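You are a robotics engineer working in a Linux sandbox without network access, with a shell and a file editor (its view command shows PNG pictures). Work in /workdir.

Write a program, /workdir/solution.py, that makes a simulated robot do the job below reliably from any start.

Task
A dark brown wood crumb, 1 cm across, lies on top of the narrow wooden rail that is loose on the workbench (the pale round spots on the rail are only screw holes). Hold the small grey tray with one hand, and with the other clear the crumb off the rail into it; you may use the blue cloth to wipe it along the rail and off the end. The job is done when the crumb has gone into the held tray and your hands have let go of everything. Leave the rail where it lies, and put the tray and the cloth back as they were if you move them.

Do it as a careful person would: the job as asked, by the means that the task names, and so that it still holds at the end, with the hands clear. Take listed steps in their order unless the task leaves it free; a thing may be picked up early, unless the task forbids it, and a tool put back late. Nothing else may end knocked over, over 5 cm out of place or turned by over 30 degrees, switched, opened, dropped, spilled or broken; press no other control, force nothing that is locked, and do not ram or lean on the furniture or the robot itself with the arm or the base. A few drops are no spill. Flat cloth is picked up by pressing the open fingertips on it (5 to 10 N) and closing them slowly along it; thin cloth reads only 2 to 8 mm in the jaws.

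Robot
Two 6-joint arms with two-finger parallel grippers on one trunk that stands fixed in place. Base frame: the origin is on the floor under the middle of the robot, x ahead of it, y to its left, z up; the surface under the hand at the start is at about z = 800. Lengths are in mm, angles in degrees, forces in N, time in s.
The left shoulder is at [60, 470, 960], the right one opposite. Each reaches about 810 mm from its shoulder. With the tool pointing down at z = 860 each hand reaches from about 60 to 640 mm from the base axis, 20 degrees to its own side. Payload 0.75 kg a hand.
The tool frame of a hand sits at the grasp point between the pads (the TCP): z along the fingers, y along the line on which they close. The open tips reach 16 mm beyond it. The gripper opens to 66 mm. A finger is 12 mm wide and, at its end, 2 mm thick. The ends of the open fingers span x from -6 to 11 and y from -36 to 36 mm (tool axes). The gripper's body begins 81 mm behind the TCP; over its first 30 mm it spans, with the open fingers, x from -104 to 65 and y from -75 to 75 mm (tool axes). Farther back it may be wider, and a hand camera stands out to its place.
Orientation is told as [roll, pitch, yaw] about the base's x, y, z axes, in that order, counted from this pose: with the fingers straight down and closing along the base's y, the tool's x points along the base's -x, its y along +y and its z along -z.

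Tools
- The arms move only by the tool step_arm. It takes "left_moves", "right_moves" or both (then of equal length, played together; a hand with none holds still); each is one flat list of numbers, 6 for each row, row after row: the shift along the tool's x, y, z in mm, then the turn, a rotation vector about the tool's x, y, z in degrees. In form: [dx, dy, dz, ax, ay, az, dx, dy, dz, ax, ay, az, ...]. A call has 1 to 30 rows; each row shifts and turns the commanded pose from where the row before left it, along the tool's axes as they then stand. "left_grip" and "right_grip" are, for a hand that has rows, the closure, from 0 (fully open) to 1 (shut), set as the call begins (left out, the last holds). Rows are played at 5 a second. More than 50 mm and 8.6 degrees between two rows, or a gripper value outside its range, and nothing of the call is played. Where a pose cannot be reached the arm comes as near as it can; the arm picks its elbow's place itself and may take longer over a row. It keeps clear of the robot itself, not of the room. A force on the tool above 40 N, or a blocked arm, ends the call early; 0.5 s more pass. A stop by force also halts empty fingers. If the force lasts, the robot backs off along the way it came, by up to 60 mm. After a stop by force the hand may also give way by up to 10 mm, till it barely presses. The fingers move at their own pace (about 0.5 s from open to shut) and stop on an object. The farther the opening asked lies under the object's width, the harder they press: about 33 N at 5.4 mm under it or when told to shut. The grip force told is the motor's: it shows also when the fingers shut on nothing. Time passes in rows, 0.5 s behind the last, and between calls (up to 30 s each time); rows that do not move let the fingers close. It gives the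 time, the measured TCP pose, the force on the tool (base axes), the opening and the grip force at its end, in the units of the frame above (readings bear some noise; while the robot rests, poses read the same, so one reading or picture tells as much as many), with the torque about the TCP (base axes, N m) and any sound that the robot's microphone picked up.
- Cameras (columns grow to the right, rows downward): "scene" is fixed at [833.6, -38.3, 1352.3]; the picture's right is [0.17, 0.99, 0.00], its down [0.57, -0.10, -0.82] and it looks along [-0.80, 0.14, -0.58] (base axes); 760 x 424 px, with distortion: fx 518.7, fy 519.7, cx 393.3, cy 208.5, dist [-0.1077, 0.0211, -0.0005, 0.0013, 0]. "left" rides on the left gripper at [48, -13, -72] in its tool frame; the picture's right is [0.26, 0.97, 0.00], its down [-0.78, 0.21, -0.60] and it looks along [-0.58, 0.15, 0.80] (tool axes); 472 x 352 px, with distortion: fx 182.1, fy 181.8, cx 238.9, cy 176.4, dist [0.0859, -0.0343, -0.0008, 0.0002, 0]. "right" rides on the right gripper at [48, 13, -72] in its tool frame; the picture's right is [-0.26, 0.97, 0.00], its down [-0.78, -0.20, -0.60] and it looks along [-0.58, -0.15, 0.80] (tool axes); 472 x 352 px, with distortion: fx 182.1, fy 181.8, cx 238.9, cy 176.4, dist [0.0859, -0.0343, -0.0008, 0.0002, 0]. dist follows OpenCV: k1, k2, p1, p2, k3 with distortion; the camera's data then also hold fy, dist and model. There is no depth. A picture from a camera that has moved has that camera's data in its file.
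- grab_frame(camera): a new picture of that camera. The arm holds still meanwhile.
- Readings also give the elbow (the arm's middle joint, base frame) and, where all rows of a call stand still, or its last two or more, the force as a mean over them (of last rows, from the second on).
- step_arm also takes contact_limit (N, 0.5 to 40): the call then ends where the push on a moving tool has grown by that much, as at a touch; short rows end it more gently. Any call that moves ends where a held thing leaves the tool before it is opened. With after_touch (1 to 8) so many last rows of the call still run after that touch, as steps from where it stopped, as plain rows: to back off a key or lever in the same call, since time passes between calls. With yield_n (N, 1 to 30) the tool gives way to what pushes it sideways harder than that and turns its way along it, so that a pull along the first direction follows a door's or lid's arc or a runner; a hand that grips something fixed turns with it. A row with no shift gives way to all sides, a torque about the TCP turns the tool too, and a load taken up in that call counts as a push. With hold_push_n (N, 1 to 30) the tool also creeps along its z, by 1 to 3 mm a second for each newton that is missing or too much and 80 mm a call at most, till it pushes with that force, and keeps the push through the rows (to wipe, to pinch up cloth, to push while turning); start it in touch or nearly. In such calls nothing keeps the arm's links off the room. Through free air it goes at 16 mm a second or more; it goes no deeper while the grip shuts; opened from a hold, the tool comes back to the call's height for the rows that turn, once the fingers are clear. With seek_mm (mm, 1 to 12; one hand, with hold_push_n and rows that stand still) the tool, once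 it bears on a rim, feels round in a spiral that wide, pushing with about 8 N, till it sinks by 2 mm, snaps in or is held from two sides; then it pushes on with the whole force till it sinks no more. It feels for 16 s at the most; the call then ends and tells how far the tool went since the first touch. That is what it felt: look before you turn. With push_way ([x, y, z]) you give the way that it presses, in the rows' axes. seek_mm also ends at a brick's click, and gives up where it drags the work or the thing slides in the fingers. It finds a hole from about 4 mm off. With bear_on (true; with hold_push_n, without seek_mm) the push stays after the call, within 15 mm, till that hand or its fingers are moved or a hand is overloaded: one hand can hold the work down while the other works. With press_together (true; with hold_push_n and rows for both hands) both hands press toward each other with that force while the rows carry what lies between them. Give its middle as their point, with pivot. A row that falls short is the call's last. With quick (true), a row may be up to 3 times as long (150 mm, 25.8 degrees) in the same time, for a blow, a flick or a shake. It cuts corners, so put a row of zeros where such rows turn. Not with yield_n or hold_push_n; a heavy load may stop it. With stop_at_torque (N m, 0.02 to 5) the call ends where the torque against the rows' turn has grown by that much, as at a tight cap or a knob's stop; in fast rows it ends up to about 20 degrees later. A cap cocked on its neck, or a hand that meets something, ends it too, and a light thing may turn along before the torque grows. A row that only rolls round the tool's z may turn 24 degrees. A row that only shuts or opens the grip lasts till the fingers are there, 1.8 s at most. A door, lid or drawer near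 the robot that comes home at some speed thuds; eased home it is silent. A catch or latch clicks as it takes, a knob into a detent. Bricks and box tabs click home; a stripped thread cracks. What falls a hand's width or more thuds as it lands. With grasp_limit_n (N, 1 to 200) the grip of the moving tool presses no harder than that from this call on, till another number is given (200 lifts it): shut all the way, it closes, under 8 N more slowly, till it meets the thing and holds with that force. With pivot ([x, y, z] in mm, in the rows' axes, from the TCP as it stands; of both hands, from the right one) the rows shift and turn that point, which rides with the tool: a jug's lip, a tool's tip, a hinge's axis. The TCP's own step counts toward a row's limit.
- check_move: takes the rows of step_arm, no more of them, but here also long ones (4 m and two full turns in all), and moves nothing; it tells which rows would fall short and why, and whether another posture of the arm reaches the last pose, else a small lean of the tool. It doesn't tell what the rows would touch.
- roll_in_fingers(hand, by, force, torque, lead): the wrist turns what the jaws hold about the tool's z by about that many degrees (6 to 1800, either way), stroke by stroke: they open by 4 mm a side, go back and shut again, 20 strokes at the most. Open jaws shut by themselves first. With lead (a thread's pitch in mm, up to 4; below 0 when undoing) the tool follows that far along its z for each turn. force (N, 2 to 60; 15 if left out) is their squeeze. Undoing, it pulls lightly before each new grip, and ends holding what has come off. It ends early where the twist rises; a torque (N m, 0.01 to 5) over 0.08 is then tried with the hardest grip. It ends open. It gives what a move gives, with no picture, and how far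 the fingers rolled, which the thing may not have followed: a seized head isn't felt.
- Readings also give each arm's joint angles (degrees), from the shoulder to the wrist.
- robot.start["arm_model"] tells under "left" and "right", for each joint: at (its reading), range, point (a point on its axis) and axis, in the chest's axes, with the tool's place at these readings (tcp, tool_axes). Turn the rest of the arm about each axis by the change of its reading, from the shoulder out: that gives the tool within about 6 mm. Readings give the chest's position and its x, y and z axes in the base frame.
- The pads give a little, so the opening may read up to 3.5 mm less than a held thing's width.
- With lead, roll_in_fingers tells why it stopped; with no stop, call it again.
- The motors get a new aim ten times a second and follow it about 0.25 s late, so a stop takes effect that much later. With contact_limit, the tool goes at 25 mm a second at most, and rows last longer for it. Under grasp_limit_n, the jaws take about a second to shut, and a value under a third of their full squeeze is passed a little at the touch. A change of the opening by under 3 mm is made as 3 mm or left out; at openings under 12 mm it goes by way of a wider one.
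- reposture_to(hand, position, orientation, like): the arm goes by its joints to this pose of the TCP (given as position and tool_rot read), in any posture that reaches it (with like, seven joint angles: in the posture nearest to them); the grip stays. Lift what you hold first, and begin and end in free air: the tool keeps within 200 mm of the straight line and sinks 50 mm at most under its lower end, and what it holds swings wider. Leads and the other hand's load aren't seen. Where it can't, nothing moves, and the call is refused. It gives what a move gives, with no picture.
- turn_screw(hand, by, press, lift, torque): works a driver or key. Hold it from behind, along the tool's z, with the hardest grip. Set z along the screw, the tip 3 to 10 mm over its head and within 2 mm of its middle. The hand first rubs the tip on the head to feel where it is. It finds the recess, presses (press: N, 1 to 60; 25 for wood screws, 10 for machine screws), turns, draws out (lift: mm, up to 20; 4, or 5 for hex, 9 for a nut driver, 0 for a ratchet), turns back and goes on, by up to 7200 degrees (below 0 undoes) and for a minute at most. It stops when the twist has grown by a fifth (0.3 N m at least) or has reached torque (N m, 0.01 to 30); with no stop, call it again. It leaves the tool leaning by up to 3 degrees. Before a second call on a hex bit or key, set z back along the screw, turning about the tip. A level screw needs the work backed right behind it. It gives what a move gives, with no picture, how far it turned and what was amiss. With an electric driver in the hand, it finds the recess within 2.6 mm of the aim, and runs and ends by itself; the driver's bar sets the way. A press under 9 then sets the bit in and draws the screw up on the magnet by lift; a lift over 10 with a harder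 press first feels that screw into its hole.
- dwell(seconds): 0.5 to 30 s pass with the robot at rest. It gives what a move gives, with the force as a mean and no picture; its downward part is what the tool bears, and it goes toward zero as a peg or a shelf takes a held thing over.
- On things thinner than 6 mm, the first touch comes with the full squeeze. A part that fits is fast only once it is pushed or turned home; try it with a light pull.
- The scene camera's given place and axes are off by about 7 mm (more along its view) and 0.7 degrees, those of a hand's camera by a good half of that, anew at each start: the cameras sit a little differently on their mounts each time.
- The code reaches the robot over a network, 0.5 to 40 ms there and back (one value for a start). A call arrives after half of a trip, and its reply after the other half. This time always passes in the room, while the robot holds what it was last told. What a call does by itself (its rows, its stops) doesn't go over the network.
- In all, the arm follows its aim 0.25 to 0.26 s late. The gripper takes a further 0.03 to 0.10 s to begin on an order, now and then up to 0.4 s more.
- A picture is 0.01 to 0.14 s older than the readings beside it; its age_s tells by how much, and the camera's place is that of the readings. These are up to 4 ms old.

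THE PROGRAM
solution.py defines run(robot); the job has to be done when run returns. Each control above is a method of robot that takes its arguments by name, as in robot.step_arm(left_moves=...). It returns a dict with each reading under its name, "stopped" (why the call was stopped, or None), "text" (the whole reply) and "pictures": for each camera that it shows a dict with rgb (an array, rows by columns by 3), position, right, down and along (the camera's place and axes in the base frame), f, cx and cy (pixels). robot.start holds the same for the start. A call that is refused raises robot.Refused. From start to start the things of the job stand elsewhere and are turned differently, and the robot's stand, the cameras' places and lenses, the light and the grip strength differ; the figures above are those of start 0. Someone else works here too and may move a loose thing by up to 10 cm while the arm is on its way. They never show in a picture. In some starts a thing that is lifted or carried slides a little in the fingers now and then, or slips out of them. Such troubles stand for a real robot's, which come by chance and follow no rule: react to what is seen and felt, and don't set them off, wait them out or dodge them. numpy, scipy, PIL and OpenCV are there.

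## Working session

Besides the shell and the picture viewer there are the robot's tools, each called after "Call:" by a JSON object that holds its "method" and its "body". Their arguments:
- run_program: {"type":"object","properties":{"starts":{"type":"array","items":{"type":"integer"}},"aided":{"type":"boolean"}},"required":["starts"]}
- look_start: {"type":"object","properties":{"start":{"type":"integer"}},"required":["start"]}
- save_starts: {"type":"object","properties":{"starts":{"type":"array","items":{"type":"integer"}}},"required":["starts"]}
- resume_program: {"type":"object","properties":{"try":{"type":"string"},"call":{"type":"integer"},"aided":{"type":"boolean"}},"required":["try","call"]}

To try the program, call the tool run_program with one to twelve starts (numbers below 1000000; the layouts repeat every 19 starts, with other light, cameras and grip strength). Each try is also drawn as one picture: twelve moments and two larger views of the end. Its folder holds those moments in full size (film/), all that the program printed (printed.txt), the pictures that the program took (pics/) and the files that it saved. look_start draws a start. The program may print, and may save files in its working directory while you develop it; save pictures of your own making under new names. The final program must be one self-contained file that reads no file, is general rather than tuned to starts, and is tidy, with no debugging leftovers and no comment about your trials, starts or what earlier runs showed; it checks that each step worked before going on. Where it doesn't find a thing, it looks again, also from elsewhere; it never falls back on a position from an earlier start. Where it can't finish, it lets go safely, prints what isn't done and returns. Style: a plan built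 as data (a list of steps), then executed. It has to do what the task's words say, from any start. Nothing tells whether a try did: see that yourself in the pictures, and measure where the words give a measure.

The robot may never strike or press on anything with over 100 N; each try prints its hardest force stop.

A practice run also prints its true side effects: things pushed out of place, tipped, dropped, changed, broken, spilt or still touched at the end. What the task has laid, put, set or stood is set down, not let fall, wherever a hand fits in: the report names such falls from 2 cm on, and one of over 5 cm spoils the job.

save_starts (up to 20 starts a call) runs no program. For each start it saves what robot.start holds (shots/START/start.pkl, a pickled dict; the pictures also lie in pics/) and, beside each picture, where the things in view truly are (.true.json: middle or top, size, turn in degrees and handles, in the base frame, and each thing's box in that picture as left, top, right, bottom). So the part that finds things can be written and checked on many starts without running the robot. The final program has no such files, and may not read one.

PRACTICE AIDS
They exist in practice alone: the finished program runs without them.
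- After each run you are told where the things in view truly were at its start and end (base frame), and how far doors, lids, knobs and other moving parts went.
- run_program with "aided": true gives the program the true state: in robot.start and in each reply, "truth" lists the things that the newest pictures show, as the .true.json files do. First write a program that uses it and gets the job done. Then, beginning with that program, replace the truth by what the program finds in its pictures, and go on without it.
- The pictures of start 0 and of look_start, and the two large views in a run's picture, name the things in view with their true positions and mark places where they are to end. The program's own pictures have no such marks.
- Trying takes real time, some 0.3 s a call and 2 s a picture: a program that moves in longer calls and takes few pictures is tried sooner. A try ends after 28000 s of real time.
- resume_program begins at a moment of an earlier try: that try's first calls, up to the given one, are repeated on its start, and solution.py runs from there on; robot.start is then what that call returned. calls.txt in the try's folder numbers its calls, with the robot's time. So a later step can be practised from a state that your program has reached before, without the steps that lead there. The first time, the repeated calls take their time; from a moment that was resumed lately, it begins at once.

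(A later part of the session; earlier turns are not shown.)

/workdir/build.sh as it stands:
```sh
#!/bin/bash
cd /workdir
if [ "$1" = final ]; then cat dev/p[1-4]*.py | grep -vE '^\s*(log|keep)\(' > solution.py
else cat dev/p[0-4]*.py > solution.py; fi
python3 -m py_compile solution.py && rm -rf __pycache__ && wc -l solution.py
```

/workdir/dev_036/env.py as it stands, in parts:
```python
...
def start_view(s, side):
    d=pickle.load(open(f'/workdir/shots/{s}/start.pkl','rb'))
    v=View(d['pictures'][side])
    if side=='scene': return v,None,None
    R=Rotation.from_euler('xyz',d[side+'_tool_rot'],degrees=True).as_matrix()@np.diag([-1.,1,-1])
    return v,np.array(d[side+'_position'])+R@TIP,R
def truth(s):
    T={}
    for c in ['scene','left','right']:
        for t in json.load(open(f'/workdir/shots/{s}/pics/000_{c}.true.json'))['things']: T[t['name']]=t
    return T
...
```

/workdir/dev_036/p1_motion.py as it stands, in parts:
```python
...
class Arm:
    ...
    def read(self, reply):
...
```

View /tmp/a.png

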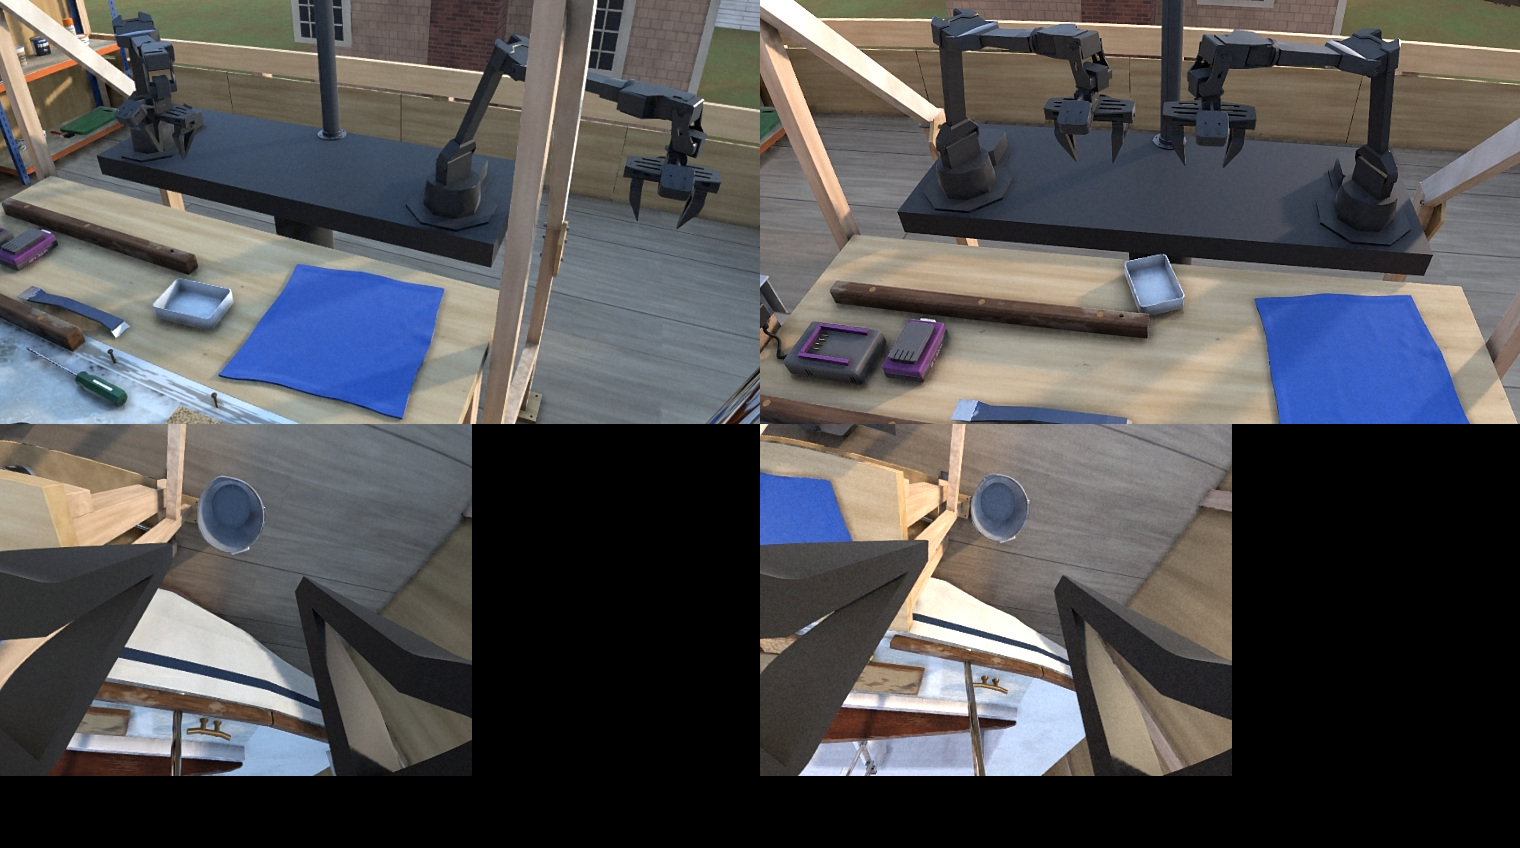

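```bash
cd /workdir; cat > /tmp/g.py <<'E'
exec(open('/workdir/dev/env.py').read())
def rays(s,c,px):
    v=start_view(s,c)[0]; off=np.array(truth(s)['aft toe rail']['centre'])-[420,-300,819]
    n=cv2.undistortPoints(np.array(px,float)[:,None],v.K,v.dist)[:,0]
    return v.origin-off, np.c_[n,np.ones(len(n))]@v.axes
def tri(a,b):
    (o1,r1),(o2,r2)=a,b; n=np.cross(*r2)
    return [o1+r*((o2-o1)@n)/(r@n) for r in r1]
print('frame coords for rail at (420,-300)')
print('B left',tri(rays(404,'scene',[(665,197),(759,135)]),rays(310,'scene',[(553,240),(573,10)])))
print('A left',tri(rays(404,'scene',[(738,368),(759,335)]),rays(310,'scene',[(503,400),(547,10)])))
print('B right',tri(rays(404,'scene',[(178,120),(20,12)]),rays(310,'scene',[(132,88),(15,5)])))
print('A right',tri(rays(404,'scene',[(88,235),(2,58)]),rays(310,'scene',[(38,175),(2,50)])))
for name,s,px,y in (('A left',404,[(738,368),(759,335)],735),('B left',404,[(665,197),(759,135)],735),('A right',404,[(88,235),(2,58)],-785),('B right',404,[(178,120),(20,12)],-785)):
    o,r=rays(s,'scene',px); print(name,[o+d*(y-o[1])/d[1] for d in r])
E
python3 /tmp/g.py | sed 's/array//g'
```

```text
frame coords for rail at (420,-300)
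B left [([-233.4,  721.9,  708.1]), ([  68.2,  719.5, 1085.9])]
A left [([362.7, 711.6, 720.7]), ([364.7, 708.4, 825.6])]
B right [([-272.3, -719.4,  835.2]), ([ 186.6, -709.4, 1315.6])]
A right [([ 237.3, -716.3,  813. ]), ([ 137.5, -844.1, 1201.8])]
A left [([335.9, 735. , 686.8]), ([334.2, 735. , 791.5])]
B left [([-260.8,  735. ,  689.1]), ([  43.3,  735. , 1072.9])]
A right [([ 168.3, -785. ,  746.6]), ([ 195.1, -785. , 1227. ])]
B right [([-378.5, -785. ,  773.8]), ([ 105.4, -785. , 1288.8])]
```

```bash
cd /workdir; wc dev/p*.py; cat dev/build.sh
```

```text
   11    84   691 dev/p0_debug.py
  250  1389 11257 dev/p1_motion.py
  156   972  7938 dev/p2_camera.py
  288  2138 16571 dev/p3_vision.py
  740  4368 38416 dev/p4_job.py
   11    46   584 dev/pushes.py
 1456  8997 75457 totalcat: dev/build.sh: No such file or directory
```

```bash
cd /workdir; cat dev/p0_debug.py dev/p1_motion.py
```

```text
import pickle
import numpy as np
np.set_printoptions(suppress=True, linewidth=220, precision=1)
def log(*a):
    with open('log.txt', 'a') as f: print(' '.join(str(x) for x in a).replace('array', '').replace('np.float64', ''), file=f)
SHOTS = [0]
def keep(reply, side, width, tag=''):
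    SHOTS[0] += 1
    pickle.dump(dict(pic=reply['pictures'][side], truth=reply.get('truth'), width=width, side=side, tag=tag), open('v%03d_%s.pkl' % (SHOTS[0], side), 'wb'))
    T = {t['name']: t for t in reply.get('truth') or []}
    log('LOOK', SHOTS[0], side, tag, *['%s %s %d %d' % (n[-4:], [int(v) for v in T[n]['centre']], T[n]['yaw'], T[n]['tilt']) for n in ('screw tray', 'bung chip') if n in T])
"""Clear a wood crumb off a rail into a tray.

The left hand takes the tray by one wall and holds it like a dustpan against the rail's end. The right
hand sweeps the crumb along the rail with one fingertip, off the end and into the tray. The tray then
goes back to its place. A crumb that misses the tray is pinched off the bench and set down in it. A tray
that is caught on the cloth is only lifted, and the crumb is pinched off the rail and carried to it.

Lengths are in mm and angles in degrees. A hand's position is the point between its fingertips. Each
hand steers by its own camera, so that the error in its readings drops out as it comes near.
"""
from collections import Counter, namedtuple
from itertools import cycle, product

import cv2
import numpy as np
from scipy import ndimage
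from scipy.optimize import least_squares
from scipy.spatial.transform import Rotation

UP = np.array([0.0, 0.0, 1.0])
TIP = np.array([0.0, 0.0, 16.0])        # from the TCP to the fingertips, in tool axes
OPEN = 66.0
BENCH_Z = 800.0
TRAY = np.array([130.0, 90.0, 32.0])
TRAY_CORNER, TRAY_FLARE, TRAY_WALL = 10.0, 1.0, 2.0
RAIL = np.array([641.0, 32.0, 38.0])
RAIL_TOP_WIDTH = 27.0
CRUMB_HEIGHT = 5.0


class Setback(Exception):
    """A step did not work out."""


# ---------------------------------------------------------------- geometry

def turn(vector):
    return Rotation.from_rotvec(vector, degrees=True).as_matrix()


def turn_of(matrix):
    return Rotation.from_matrix(matrix).as_rotvec(degrees=True)


def way(heading):
    return np.array([np.cos(np.radians(heading)), np.sin(np.radians(heading)), 0.0])


def wrap(angle):
    return (angle + 180.0) % 360.0 - 180.0


def apart(a, b):
    """The level distance between two points."""
    return float(np.linalg.norm((a - b)[:2]))


def leaning(heading, lean):
    """Tool axes that point down and `lean` degrees toward `heading`, with the camera on that side."""
    s, c = np.sin(np.radians(lean)), np.cos(np.radians(lean))
    x, z = way(heading) * c + UP * s, way(heading) * s - UP * c
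    return np.column_stack([x, np.cross(z, x), z])


class Pose:
    """A place and three axes. The tray's are the middle of its underside and its long side, short side and up."""

    def __init__(self, p, R):
        self.p, self.R = np.array(p, float), np.array(R, float)

    def at(self, local):
        return self.p + np.asarray(local, float) @ self.R.T

    def local(self, point):
        return (np.asarray(point, float) - self.p) @ self.R

    def __matmul__(self, other):
        return Pose(self.at(other.p), self.R @ other.R)

    def inverse(self):
        return Pose(-self.p @ self.R, self.R.T)

    def shifted(self, by):
        return Pose(self.p + by, self.R)

    @property
    def heading(self):
        return np.degrees(np.arctan2(self.R[1, 0], self.R[0, 0]))


# ---------------------------------------------------------------- arms

class Chain:
    """Forward and inverse kinematics of one arm."""

    def __init__(self, model, chest):
        self.used = [i for i, axis in enumerate(model["axis"]) if np.linalg.norm(axis) > 0.5]
        self.q0 = np.array(model["at"], float)[self.used]
        self.range = np.array(model["range"], float)[self.used]
        self.axes = np.array(model["axis"], float)[self.used]
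        self.axes /= np.linalg.norm(self.axes, axis=1)[:, None]
        self.points = np.array(model["point"], float)[self.used] + chest
        self.R0 = Rotation.from_matrix(np.array(model["tool_axes"], float).T).as_matrix()
        self.p0 = np.array(model["tcp"], float) + chest + self.R0 @ TIP

    def forward(self, q):
        """The hand's pose and the Jacobian at the joint angles q."""
        R, t, axes, points = np.eye(3), np.zeros(3), [], []
        for axis, point, T in zip(self.axes, self.points, turn(self.axes * (q - self.q0)[:, None])):
            axes.append(R @ axis)
            points.append(R @ point + t)
            t, R = t + R @ (point - T @ point), R @ T
        p, axes = R @ self.p0 + t, np.array(axes)
        return Pose(p, R @ self.R0), np.vstack([np.radians(np.cross(axes, p - np.array(points))).T, axes.T])

    def inverse(self, goal, seed):
        q = np.array(seed, float)
        for _ in range(40):
            pose, J = self.forward(q)
            miss = np.r_[goal.p - pose.p, turn_of(goal.R @ pose.R.T)]
            if np.abs(miss).max() < 0.005:
                return q
            step = np.linalg.solve(J.T @ J + 1e-4 * np.eye(6), J.T @ miss)
            q += step * min(1.0, 15.0 / np.abs(step).max())
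        return None


class Arm:
    """One arm, moved along joint paths with the dead band of each joint's friction made up for."""

    def __init__(self, robot, side):
        self.robot, self.side = robot, side
        self.chain = Chain(robot.start["arm_model"][side], np.array(robot.start["chest position"], float))
        self.read(robot.start)
        self.aim = self.goal = self.pose
        self.before, self.offset, self.sense = self.q, np.zeros(6), np.zeros(6)
        self.lost_hold = False

    def read(self, reply):
        side = self.side
        R = Rotation.from_euler("xyz", reply[side + "_tool_rot"], degrees=True).as_matrix() @ np.diag([-1.0, 1.0, -1.0])
        self.pose = Pose(np.array(reply[side + "_position"], float) + R @ TIP, R)
        self.width = reply[side + "_gripper_width"]
        joints = np.array(reply[side + "_joint angles"], float)[self.chain.used]
        q = self.chain.inverse(self.pose, joints)
        self.q = joints if q is None else q

    def ease(self, goal):
        """How many degrees this pose keeps from the joints' stops, a straight elbow and a straight wrist."""
        q = self.chain.inverse(goal, self.q)
        if q is None:
            return -90.0
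        return min((q - self.chain.range[:, 0]).min(), (self.chain.range[:, 1] - q).min(), q[2] - 25.0, q[4] - 12.0)

    def lead(self, q):
        """How far each joint's command has to run ahead of q. The shoulder's share grows with its load."""
        load = np.clip(q[1] / 30.0, -0.3, 1.6)
        middle = np.array([0.05, -0.05 - 0.5 * load, 0.0, 0.0, -0.1, 0.0])
        half = np.array([0.1, 1.0 + 0.25 * load, 0.22, 0.08, 0.2, 0.05])
        return middle + self.offset + half * self.sense

    def play(self, aims, **options):
        """Command these poses in turn. Returns why the robot stopped on the way, or None."""
        rows = []
        for aim in aims:
            shift, spin = aim.at(-TIP) - self.aim.at(-TIP), turn_of(self.aim.R.T @ aim.R)
            n = int(max(np.linalg.norm(shift) / 48.0, np.linalg.norm(spin) / 8.3)) + 1
            rows += [np.r_[(self.aim.R @ turn(spin * i / n)).T @ shift / n, spin / n] for i in range(n)]
            self.aim = aim
        for k in range(0, len(rows), 30):
            reply = self.robot.step_arm(**{self.side + "_moves": np.ravel(rows[k:k + 30]).tolist()}, **options)
            self.read(reply)
            if reply["stopped"]:
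                log('STOP', self.side, reply["stopped"])
                self.aim = self.pose
                self.lost_hold |= "left the tool" in reply["stopped"]
                return reply["stopped"]
        return None

    def follow(self, path, turn_back=True):
        """Go through these joint angles. With a nearly straight elbow, friction alone can set off a force stop."""
        aims = []
        for q in path:
            moving = np.abs(q - self.before) > 0.06
            self.sense = np.where(moving & turn_back, np.sign(q - self.before), self.sense)
            self.before = np.where(moving, q, self.before)
            aims.append(self.chain.forward(q + self.lead(q))[0])
        for _ in range(5):
            stopped = self.play(aims)
            if not stopped:
                return
            if "force" not in stopped or self.q[2] > 42.0:
                break
            aims = aims[np.abs(np.array(path[-len(aims):]) - self.q).sum(1).argmin():]
        self.offset = np.zeros(6)
        raise Setback("the %s hand was stopped on its way" % self.side)

    def line(self, start, goal, pace, about):
        """Joint angles on the way to `goal`. The point `about` (tool axes) goes straight, some `pace` mm a step."""
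        shift, spin = goal.at(about) - start.at(about), turn_of(goal.R @ start.R.T)
        n = int(max(np.linalg.norm(shift) / pace, np.linalg.norm(spin) / min(6.0, pace / 2.5)) * 1.25) + 1
        path, q = [], self.q
        for s in np.arange(1, n + 1) / n:
            s = 0.5 * s + 0.5 * s * s * (3 - 2 * s)
            R = turn(spin * s) @ start.R
            q = self.chain.inverse(Pose(start.at(about) + shift * s - R @ about, R), q)
            if q is None or (q < self.chain.range[:, 0]).any() or (q > self.chain.range[:, 1]).any():
                raise Setback("the %s hand does not reach %s" % (self.side, goal.p.round()))
            path.append(q)
        self.goal = goal
        return path

    def move(self, goal, pace=25.0, about=(0.0, 0.0, 0.0)):
        """Go straight to `goal` through free air, and learn from what the joints fall short."""
        path, self.before = self.line(self.pose, goal, pace, about), self.q
        self.follow(path)
        self.offset = np.clip(self.offset + 0.6 * np.clip(path[-1] - self.q, -1.0, 1.0), -2.5, 2.5)
        log('move', self.side, goal.p.round(1), 'err', (self.pose.p - goal.p).round(1), 'q', self.q.round(0), 'off', self.offset.round(1))

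    def rise(self, height):
        """Go up till the fingertips are so high over the bench; at full stretch also toward the shoulder."""
        short = BENCH_Z + height - self.pose.p[2]
        inward = (self.chain.points[0] - self.pose.p) * [1, 1, 0] / apart(self.chain.points[0], self.pose.p)
        if short > 3:
            goals = [self.pose.shifted((UP + inward * share) * short) for share in (0.0, 0.3, 0.8)]
            self.move(max(goals, key=lambda goal: min(self.ease(goal), 0.0)), pace=8.0)
        if self.q[2] < 32.0:
            self.move(self.pose.shifted(inward * 30.0), pace=8.0)

    def glide(self, by, pace=4.0, turn_back=True):
        """Shift the last goal, with no correction: the hand goes on bearing on what it touches."""
        self.follow(self.line(self.goal, self.goal.shifted(by), pace, np.zeros(3)), turn_back)
        log('glide', self.side, self.goal.p.round(1), 'err', (self.pose.p - self.goal.p).round(1))

    def touch_down(self, depth):
        """Sink till the hand stalls on something, `depth` mm at most, then ease off so that it rests lightly."""
        self.glide(-4.0 * UP)
        heights, stalled = [self.pose.p[2]], 0.0
        for _ in range(int(depth / 2) - 2):
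            self.glide(-2.0 * UP)
            heights.append(self.pose.p[2])
            stalled = stalled + 2.0 if heights[-2] - heights[-1] < 0.8 else 0.0
            if stalled >= 6.0 and heights[-1] > self.goal.p[2] + 3.5:
                return self.glide(UP * (stalled - 1.0), turn_back=False)
        raise Setback("the %s hand does not touch down" % self.side)

    def grip(self, width, force=200.0, wait=2):
        self.lost_hold = False
        self.play([self.aim] * wait, **{self.side + "_grip": float(1.0 - width / OPEN), "grasp_limit_n": force})
        log('grip', self.side, width, '->', self.width)
```

```bash
cd /workdir; sed -n 1,380p dev/p4_job.py
```

```text
# ---------------------------------------------------------------- choosing poses

TRAY_JAWS, SWEEP_JAWS, PINCH_JAWS = 34.0, 26.0, 19.0
TRAY_LIFT, TRAY_PITCH = 18.0, 6.0       # the tray when carried, and when held against the rail
CARRY_HEIGHT = 64.0                     # of a pinched crumb over the bench
WAITING_GAP = 48.0                      # between the rail's end and the tray, before the two are lined up
BLADE = np.array([3.6, -SWEEP_JAWS / 2, 0.0])   # the middle of the sweeping fingertip's edge, in tool axes
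PINCH_LEAN, SLIDE_IN = 8.0, 19.0
RUN_UP, PUSH, SHORT_PUSH, FOLLOW_THROUGH = 13.0, 18.0, 11.0, 14.0
DROP = np.array([-32.0, 0.0, -22.0])    # where a pinched crumb is let go, in the axes of the tray's mouth
STAND_FRONT, STAND_TOP = 195.0, 865.0   # the robot's own stand


def hand_points(hand, width):
    """Points on the fingers and on the front of the gripper's body."""
    rings = ((-1.2, 8.4, 3.0, 0.0), (-5.0, 13.0, 10.0, -18.0), (-8.5, 18.0, 17.0, -38.0), (-13.0, 31.0, 23.0, -60.0))
    fingers = [[x, side * (width / 2 + y), z] for *xs, y, z in rings for x in xs for side in (-1, 1)]
    return hand.at(fingers + [[x, y, -97.0] for x in (-104, 0, 65) for y in (-75, -40, 0, 40, 75)])


def least_room(off):
    """The least distance to a box, from how far each point lies outside it on each axis; below zero if one is in it."""
    return (np.linalg.norm(np.maximum(off, 0), axis=1) + np.minimum(off.max(1), 0)).min()


def room_for_hand(hand, width, rail):
    """The least distance from a hand at this pose to the rail and to the robot's stand."""
    points = hand_points(hand, width)
    back, across = rail.local(points)
    off_rail = np.column_stack([np.maximum(-back, back - RAIL[0]), np.abs(across) - RAIL[1] / 2, points[:, 2] - rail.end[2]])
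    return min(least_room(off_rail), least_room(points[:, [0, 2]] - [STAND_FRONT, STAND_TOP]))


def room_between(one, other):
    """The least distance from either hand to the other's body."""
    return min(least_room(np.abs(a.local(hand_points(b, 0.0)) - [-19.5, 0.0, -147.0]) - [84.5, 75.0, 50.0])
               for a, b in ((one, other), (other, one)))


def tray_grips():
    """The ways to pinch one of the tray's walls, leaning along it, as poses in the tray's axes."""
    for wall in (0, 90, 180, 270):
        out, behind = (TRAY[1] / 2, 26.0) if wall % 180 else (TRAY[0] / 2, 10.0)
        for heading in (wall - 90, wall + 90):
            for lean in (34.0, 27.0):
                yield Pose(way(wall) * (out - 1.5) - way(heading) * behind + UP * (TRAY[2] - 22.0), leaning(heading, lean))


def mouth_of(grip):
    """The middle of the rim that a gripping hand points to, with x leading out over it, in the tray's axes."""
    facing = 90.0 * round(grip.heading / 90.0)
    return Pose(way(facing) * TRAY / 2 + UP * TRAY[2], turn(UP * facing))


def waiting_pose(tray, grip, rail):
    """The lifted tray with its mouth toward the rail's end. It keeps the tilt that it showed on the bench."""
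    mouth = tray @ mouth_of(grip)
    R = mouth.R @ turn(UP * wrap(rail.heading + 180 - mouth.heading))
    return Pose(np.r_[rail.at(-WAITING_GAP, 10.0)[:2], mouth.p[2] + TRAY_LIFT], R) @ mouth_of(grip).inverse()


def tethered_pose(tray, grip, rail, catch):
    """The lifted tray, turned toward the rail about the point `catch` of its wall, which stays in its place."""
    R = turn(UP * np.clip(wrap(rail.heading + 180 - (tray @ mouth_of(grip)).heading), -42.0, 42.0)) @ tray.R
    return Pose(tray.at(catch) - R @ catch + UP * TRAY_LIFT, R)


def choose_grip(arm, tray, home, rail, cloth):
    def merit(grip):
        hand = tray @ grip
        turning = abs(wrap(hand.heading - rail.heading - 180))
        if turning > 115:
            return -np.inf
        at_rail = (waiting_pose(tray, grip, rail) @ grip).shifted(-way(rail.heading) * WAITING_GAP)
        ease = min(arm.ease(pose) for pose in (hand, backed_off(hand, 130), home @ grip, at_rail))
        worst = min(ease, 0.6 * min(room_for_hand(pose @ grip, TRAY_JAWS, rail) for pose in (tray, home)), 24.0)
        by_cloth = (np.linalg.norm(cloth - grip.p, axis=1) < 28).any()
        return worst + (worst > 0) * (abs(grip.p[1]) / 10 + 20 * grip.R[2, 0] - turning / 45 - 7 * by_cloth)

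    grip = max(tray_grips(), key=merit)
    log('grip choice', grip.p, round((tray @ grip).heading), 'lean', round(np.degrees(np.arcsin(grip.R[2, 0]))), 'merit', round(merit(grip), 1))
    if merit(grip) <= 0:
        raise Setback("no wall of the tray can be taken")
    return grip


def backed_off(hand, by):
    return hand.shifted(-hand.R[:, 2] * by)


def way_round(start, goal, rail):
    """Tray poses that lead from `start` to `goal` round the rail's end, turning only well clear of it."""
    def leaving(pose):
        back, across = rail.local(pose.p)
        short = back + np.hypot(*TRAY[:2]) / 2 + 25.0
        if short < 5:
            return [pose]
        aside = way(rail.heading + 90) * np.sign(across) * 10.0 * (abs(across) > TRAY[1] / 2)
        return [pose, pose.shifted(aside + way(rail.heading) * short)]

    return leaving(start) + leaving(goal)[::-1]


def over_rail(rail, back, across, height):
    """The pose for a look down at the rail, with the open fingers to either side of it."""
    return Pose(rail.at(back, across, height), leaning(rail.heading, 30))


def behind_crumb(arm, crumb, rail):
    """The hand's pose for a push: one fingertip on the flat of the rail behind the crumb, the other in the air.

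    The push is turned from the rail's line, as far as the arm allows, so as to bring the crumb to the middle."""
    across = rail.local(crumb)[1]
    for steer in np.clip(9.0 * (np.clip(across, -2.5, 2.5) - across), -36.0, 36.0) * np.array([1.0, 0.75, 0.5, 0.25]):
        heading = rail.heading + steer
        R = turn(way(heading - 90) * 28.0) @ leaning(heading + 90, 0)
        spot = crumb - way(heading) * RUN_UP - UP * CRUMB_HEIGHT / 2
        off = rail.local(spot)[1]
        hand = Pose(spot - way(heading + 90) * (off - np.clip(off, -5.0, 5.0)) / way(steer)[0] - R @ BLADE, R)
        if arm.ease(hand.shifted(UP * 55)) > 0:
            break
    return hand


def round_crumb(crumb, R):
    """The hand's pose for a pinch: the crumb between the fingertips, toward their lower corner."""
    pad = np.array([3.6 - 4.5 * R[2, 0], 0.0, -2.0])
    return Pose(np.r_[(crumb - R @ pad)[:2], crumb[2] - CRUMB_HEIGHT / 2], R)


def choose_pinch(arm, crumb, rail, other_hand):
    """Tool axes for a pinch, and the level way along which the fingers slide up to the crumb."""
    if crumb[2] > rail.end[2]:
        return leaning(rail.heading, PINCH_LEAN), way(rail.heading)

    def merit(choice):
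        twist, lean, sense = choice
        hand = round_crumb(crumb, leaning(rail.heading + twist, lean))
        start = hand.shifted(-way(hand.heading) * sense * SLIDE_IN)
        room = min(room_for_hand(hand, PINCH_JAWS, rail) + 6.0, room_for_hand(start, PINCH_JAWS, rail),
                   room_between(hand, other_hand) / 3)
        worst = min(arm.ease(hand), arm.ease(start), arm.ease(start.shifted(UP * 55)), 2 * room, 16.0)
        return worst + (worst > 0) * (8.0 - abs(twist - 90) / 45 - abs(lean - PINCH_LEAN) / 8 + sense / 2)

    twist, lean, sense = max(product((-20, -5, 10, 25, 60, 90, 120), (-14, -6, 2, 10, 18, 26, 34), (-1, 1)), key=merit)
    log('pinch choice', twist, lean, sense, round(merit((twist, lean, sense)), 1), rail.local(crumb))
    if merit((twist, lean, sense)) < -8.0:
        raise Setback("the fingers do not get to the crumb")
    return leaning(rail.heading + twist, lean), way(rail.heading + twist) * sense


def choose_drop(arm, mouth, other_hand, rail):
    """Tool axes with which to reach into the held tray from its mouth, clear of the hand that holds it."""
    def merit(choice):
        twist, lean = choice
        hand = Pose(mouth.at(DROP), leaning(mouth.heading + 180 + twist, lean))
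        worst = min(arm.ease(hand), room_for_hand(hand, OPEN, rail), room_between(hand, other_hand), 30.0)
        return worst - abs(twist) / 10 - lean / 8

    twist, lean = max(product((-45, -30, -15, 0, 15, 30, 45), (24, 29, 34)), key=merit)
    log('drop choice', twist, lean, round(merit((twist, lean)), 1))
    return leaning(mouth.heading + 180 + twist, lean) if merit((twist, lean)) > -12.0 else None


# ---------------------------------------------------------------- the job

LEFT_LOOKOUTS = [Pose([410, 270, 1060], leaning(-90, 45)), Pose([340, 140, 1040], leaning(-90, 35)),
                 Pose([480, 200, 1000], leaning(-70, 35)), Pose([400, 380, 1040], leaning(-90, 35))]
RIGHT_LOOKOUTS = [Pose([400, -160, 1020], leaning(90, 42)), Pose([460, -110, 990], leaning(90, 38)),
                  Pose([360, -260, 1000], leaning(90, 42)), Pose([350, -60, 1000], leaning(90, 38))]
# These are counted from the rail's end: back along it, across it, and up from its top.
CRUMB_LOOKOUTS = [(55, 0, 110), (90, 12, 60), (10, 0, 100), (170, 0, 70), (30, 70, 100), (60, -60, 100), (-30, 20, 100),
                  (-90, 75, 100), (-90, -30, 100), (190, 70, 90), (270, 0, 90)]
DOCK_LOOKOUTS = [(20, -10, 100), (5, 15, 115), (35, 0, 85)]
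TRAY_FACTS = {"tray found", "tray held", "tray brought", "tray down", "tray at the end", "tray slid",
              "tray in the way", "tray aside"}
CRUMB_FACTS = {"crumb found", "crumb fallen", "crumb held"}


class Job:
    """What is known so far, and the steps that add to it. `facts` holds what has been checked to be so."""

    def __init__(self, robot):
        self.robot = robot
        self.setbacks = (Setback, robot.Refused, ValueError, IndexError, cv2.error)     # an unusable picture is one too
        self.left, self.right = Arm(robot, "left"), Arm(robot, "right")
        self.left_eye, self.right_eye = HandCamera(self.left), HandCamera(self.right)
        self.facts = set()
        self.rail = self.crumb = None           # as the right hand sees them
        self.tray = None                        # as the left hand last saw it on the bench
        self.cloth = None                       # the cloth's points round it, in its axes
        self.catch = None                       # the point of its wall that the cloth hangs on, if any
        self.home = None                        # its pose before it was first taken
        self.facing = None                      # its heading at the last check, to tell its two ends apart
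        self.in_hand = None                     # its pose in the left hand's axes
        self.skew = np.zeros(3)                 # from where the left hand takes it to be to where the right sees it
        self.specks = []                        # spots that were taken for the crumb in vain
        self.lost_at = None                     # where the crumb was last lost from sight or from the fingers
        self.dock_lookouts = cycle(DOCK_LOOKOUTS)

    @property
    def held_tray(self):
        return self.left.pose @ self.in_hand

    @property
    def mouth(self):
        return mouth_of(self.in_hand.inverse())

    # -- looking

    def look_at_rail(self, leeway=25.0):
        """A picture from the right hand. It also brings the rail's place up to date, if that is within `leeway`."""
        view = self.right_eye.look()
        rail = find_rail(view)
        log('rail', rail and (rail.end, round(rail.heading, 1), rail.end_seen))
        if rail and not rail.end_seen:
            rail = Rail(rail.at(rail.local(self.rail.end)[0]), rail.heading, True)
        if rail and apart(rail.end, self.rail.end) < leeway and abs(wrap(rail.heading - self.rail.heading)) < 5 + leeway / 5:
            self.rail = rail
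        return view

    def follow_tray(self, tray, point, leeway):
        """Take over a closer sighting of the standing tray, unless its `point` or its heading is far off."""
        log('follow', tray and (tray.at(point) - self.tray.at(point), tray.heading - self.tray.heading))
        if not tray or apart(tray.at(point), self.tray.at(point)) > leeway or abs(wrap(tray.heading - self.tray.heading)) > leeway:
            raise Setback("the tray is not where it was seen")
        self.tray = tray

    def sight_tray(self, view):
        """The held tray as the right hand's picture shows it, or None."""
        levelled = turn(np.degrees(np.cross(self.tray.R[:, 2], UP))) @ self.held_tray.R
        tray = locate_tray(view, Pose(self.held_tray.p + self.skew, levelled))
        self.skew = tray.p - self.held_tray.p if tray else np.zeros(3)
        return tray

    def sight_mouth(self, view):
        tray = self.sight_tray(view)
        if not tray:
            raise Setback("the right hand does not see the tray")
        return tray @ self.mouth

    def mouth_by_rail(self, view):
        """How the held tray's mouth stands to the rail's end: the gap, the offset across it, the twist."""
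        mouth = self.sight_mouth(view)
        lift = 0.0 if "tray down" in self.facts else (self.held_tray @ self.mouth).p[2] - (self.tray @ self.mouth).p[2]
        back, across = self.rail.local(view.slide_to(mouth.p, BENCH_Z + TRAY[2] + lift))
        twist = wrap(mouth.heading - self.rail.heading - 180)
        log('MOUTH gap %.1f across %.1f twist %.1f' % (-back + across * np.radians(twist), across, twist))
        return -back + across * np.radians(twist), across, twist

    def spot_crumb(self, view, last=None):
        """The middle of the crumb, on the rail or else on the bench, or None. A spot where it was `last` comes first."""
        def as_before(spot):
            return last is not None and apart(spot, last) < 15

        def untried(spot):
            return sum(apart(spot, speck) < 20 for speck in self.specks) < 2

        def faintest(spot):
            return 0.28 if self.rail.local(spot)[0] < 12 else 0.12 if as_before(spot) else 0.16

        on_rail = crumbs_on_rail(view, self.rail)
        log('spots on rail', [(round(c, 2), np.array(self.rail.local(p))) for c, p in on_rail[:3]])
        spots = [p for contrast, p in on_rail if contrast > faintest(p) and untried(p)]
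        spots.sort(key=lambda p: self.rail.local(p)[0] < 8)
        if not spots or "crumb fallen" in self.facts:
            on_bench = crumbs_on_bench(view, np.r_[view.hand.p[:2], BENCH_Z + CRUMB_HEIGHT / 2], self.rail, 165.0)
            log('spots on bench', [(round(c, 2), p) for c, p in on_bench[:3]])
            spots = [p for contrast, p in on_bench if contrast > (0.3 if as_before(p) else 0.55) and untried(p)]
        return max(spots, key=as_before, default=None)

    def crumb_lookouts(self):
        """The lookouts that the right hand can take clear of the left, with one over where the crumb was lost."""
        lookouts = list(CRUMB_LOOKOUTS)
        if self.lost_at is not None:
            back, across = self.rail.local(self.lost_at)
            lookouts.insert(1, (back + 20, across, 100))
        poses = [over_rail(self.rail, *lookout) for lookout in lookouts]
        log('lookouts', [(int(self.right.ease(p)), int(room_between(p, self.left.pose))) for p in poses])
        return [lookout for lookout, pose in zip(lookouts, poses)
                if self.right.ease(pose) > 0 and room_between(pose, self.left.pose) > 45]

    def crumb_by_tray(self):
        return (np.abs(self.held_tray.local(self.crumb - self.skew)[:2]) < TRAY[:2] / 2 + 38.0).all()

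    def lose_crumb(self, spot, why):
        self.specks.append(spot)
        self.lost_at = spot
        self.facts -= CRUMB_FACTS
        raise Setback(why)

    def crumb_near(self, view, point, radius, may_be_hidden=False):
        """The crumb in a close picture. The fingers cast shadows there, so a spot counts more the nearer it is."""
        spots = (crumbs_on_bench if "crumb fallen" in self.facts else crumbs_near)(view, point, self.rail, radius)
        log('near', [(round(c, 2), p - point) for c, p in spots[:2]])
        spots = [(contrast - 0.12 * apart(spot, point) / radius, spot) for contrast, spot in spots]
        spot = max(spots + [(0.11, None)], key=lambda spot: spot[0])[1]
        if spot is None and not may_be_hidden:
            raise Setback("the crumb has moved")
        return point if spot is None else spot

    def look_into_tray(self, view):
        """Look for the crumb in the held tray: with the left hand, and in this picture from the right."""
        from_left, tray = self.measure_hold(), self.sight_tray(view)
        if crumb_in_tray(from_left, self.held_tray) or (tray and crumb_in_tray(view, tray)):
            self.facts.add("crumb in tray")

    def measure_hold(self):
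        """Measure how the tray sits in the left hand; it may have slid, or slipped out. Returns the picture."""
        view = self.left_eye.look()
        if self.left.width < 0.8:
            self.facts -= TRAY_FACTS
            self.facing += wrap(self.held_tray.heading - self.facing) / 2
            raise Setback("the tray is not in the hand")
        tray = locate_held_tray(view, view.hand @ self.in_hand)
        if tray:
            self.in_hand = view.hand.inverse() @ tray
        grip, self.facing = self.in_hand.inverse(), self.held_tray.heading
        log('in hand', bool(tray), 'width', self.left.width, grip.p, 'lean %.1f' % np.degrees(np.arcsin(grip.R[2, 0])))
        if grip.p[2] > TRAY[2] - 13.0 or not 15 < np.degrees(np.arcsin(grip.R[2, 0])) < 46:
            self.facts.add("tray slid")
        return view

    def check_tray_held(self):
        self.measure_hold()
        if "tray slid" in self.facts:
            raise Setback("the tray has slid in the fingers")

    def check_tray_home(self, view, leeway):
        """The standing tray as this picture shows it, if it is within `leeway` of its old place."""
        tray = locate_tray(view, self.home)
        if not tray or apart(tray.p, self.home.p) > leeway or abs(wrap(tray.heading - self.home.heading)) > leeway * 2 / 3:
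            self.facts.discard("tray back")
            raise Setback("the tray does not stand as it stood")
        return tray

    def check_crumb_held(self):
        if self.right.width < 1.5 or self.right.lost_hold:
            self.lose_crumb(self.right.pose.p, "the crumb has slipped out of the fingers")

    # -- moving

    def look_from(self, back, across, height):
        self.right.rise(75.0)
        if self.right.width < OPEN - 5:
            self.right.grip(OPEN)
        self.right.move(over_rail(self.rail, back, across, height))
        return self.look_at_rail(120.0)

    def make_room(self):
        """Take the right hand back along the rail, away from the tray."""
        if self.rail.local(self.right.pose.p)[0] < 150:
            self.right.rise(75.0)
            self.right.move(Pose(self.rail.at(180, 0, 90), leaning(self.rail.heading, 25)))

    def move_tray(self, goal, pace):
        self.left.move(goal @ self.in_hand.inverse(), pace, about=self.in_hand.p)
        if self.left.width < 0.8:
            self.check_tray_held()

    def leave_rail_end(self):
        if "tray down" in self.facts:
            self.facts -= {"tray down", "tray at the end"}
            self.left.move(self.left.pose.shifted(way(self.rail.heading) * 14 + UP * 10), pace=4.0)

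    def release_tray(self):
        self.left.touch_down(56.0)
        self.left.grip(TRAY_JAWS)
        self.facts -= TRAY_FACTS
        self.left.move(backed_off(self.left.pose, 55).shifted(UP * 5), pace=8.0)

    def carry_tray(self, goal):
        self.leave_rail_end()
        start = Pose(np.r_[self.held_tray.p[:2], goal.p[2]], self.held_tray.R)
        for pose in way_round(start, goal, self.rail):
            self.move_tray(pose, 10.0)
        self.check_tray_held()
```

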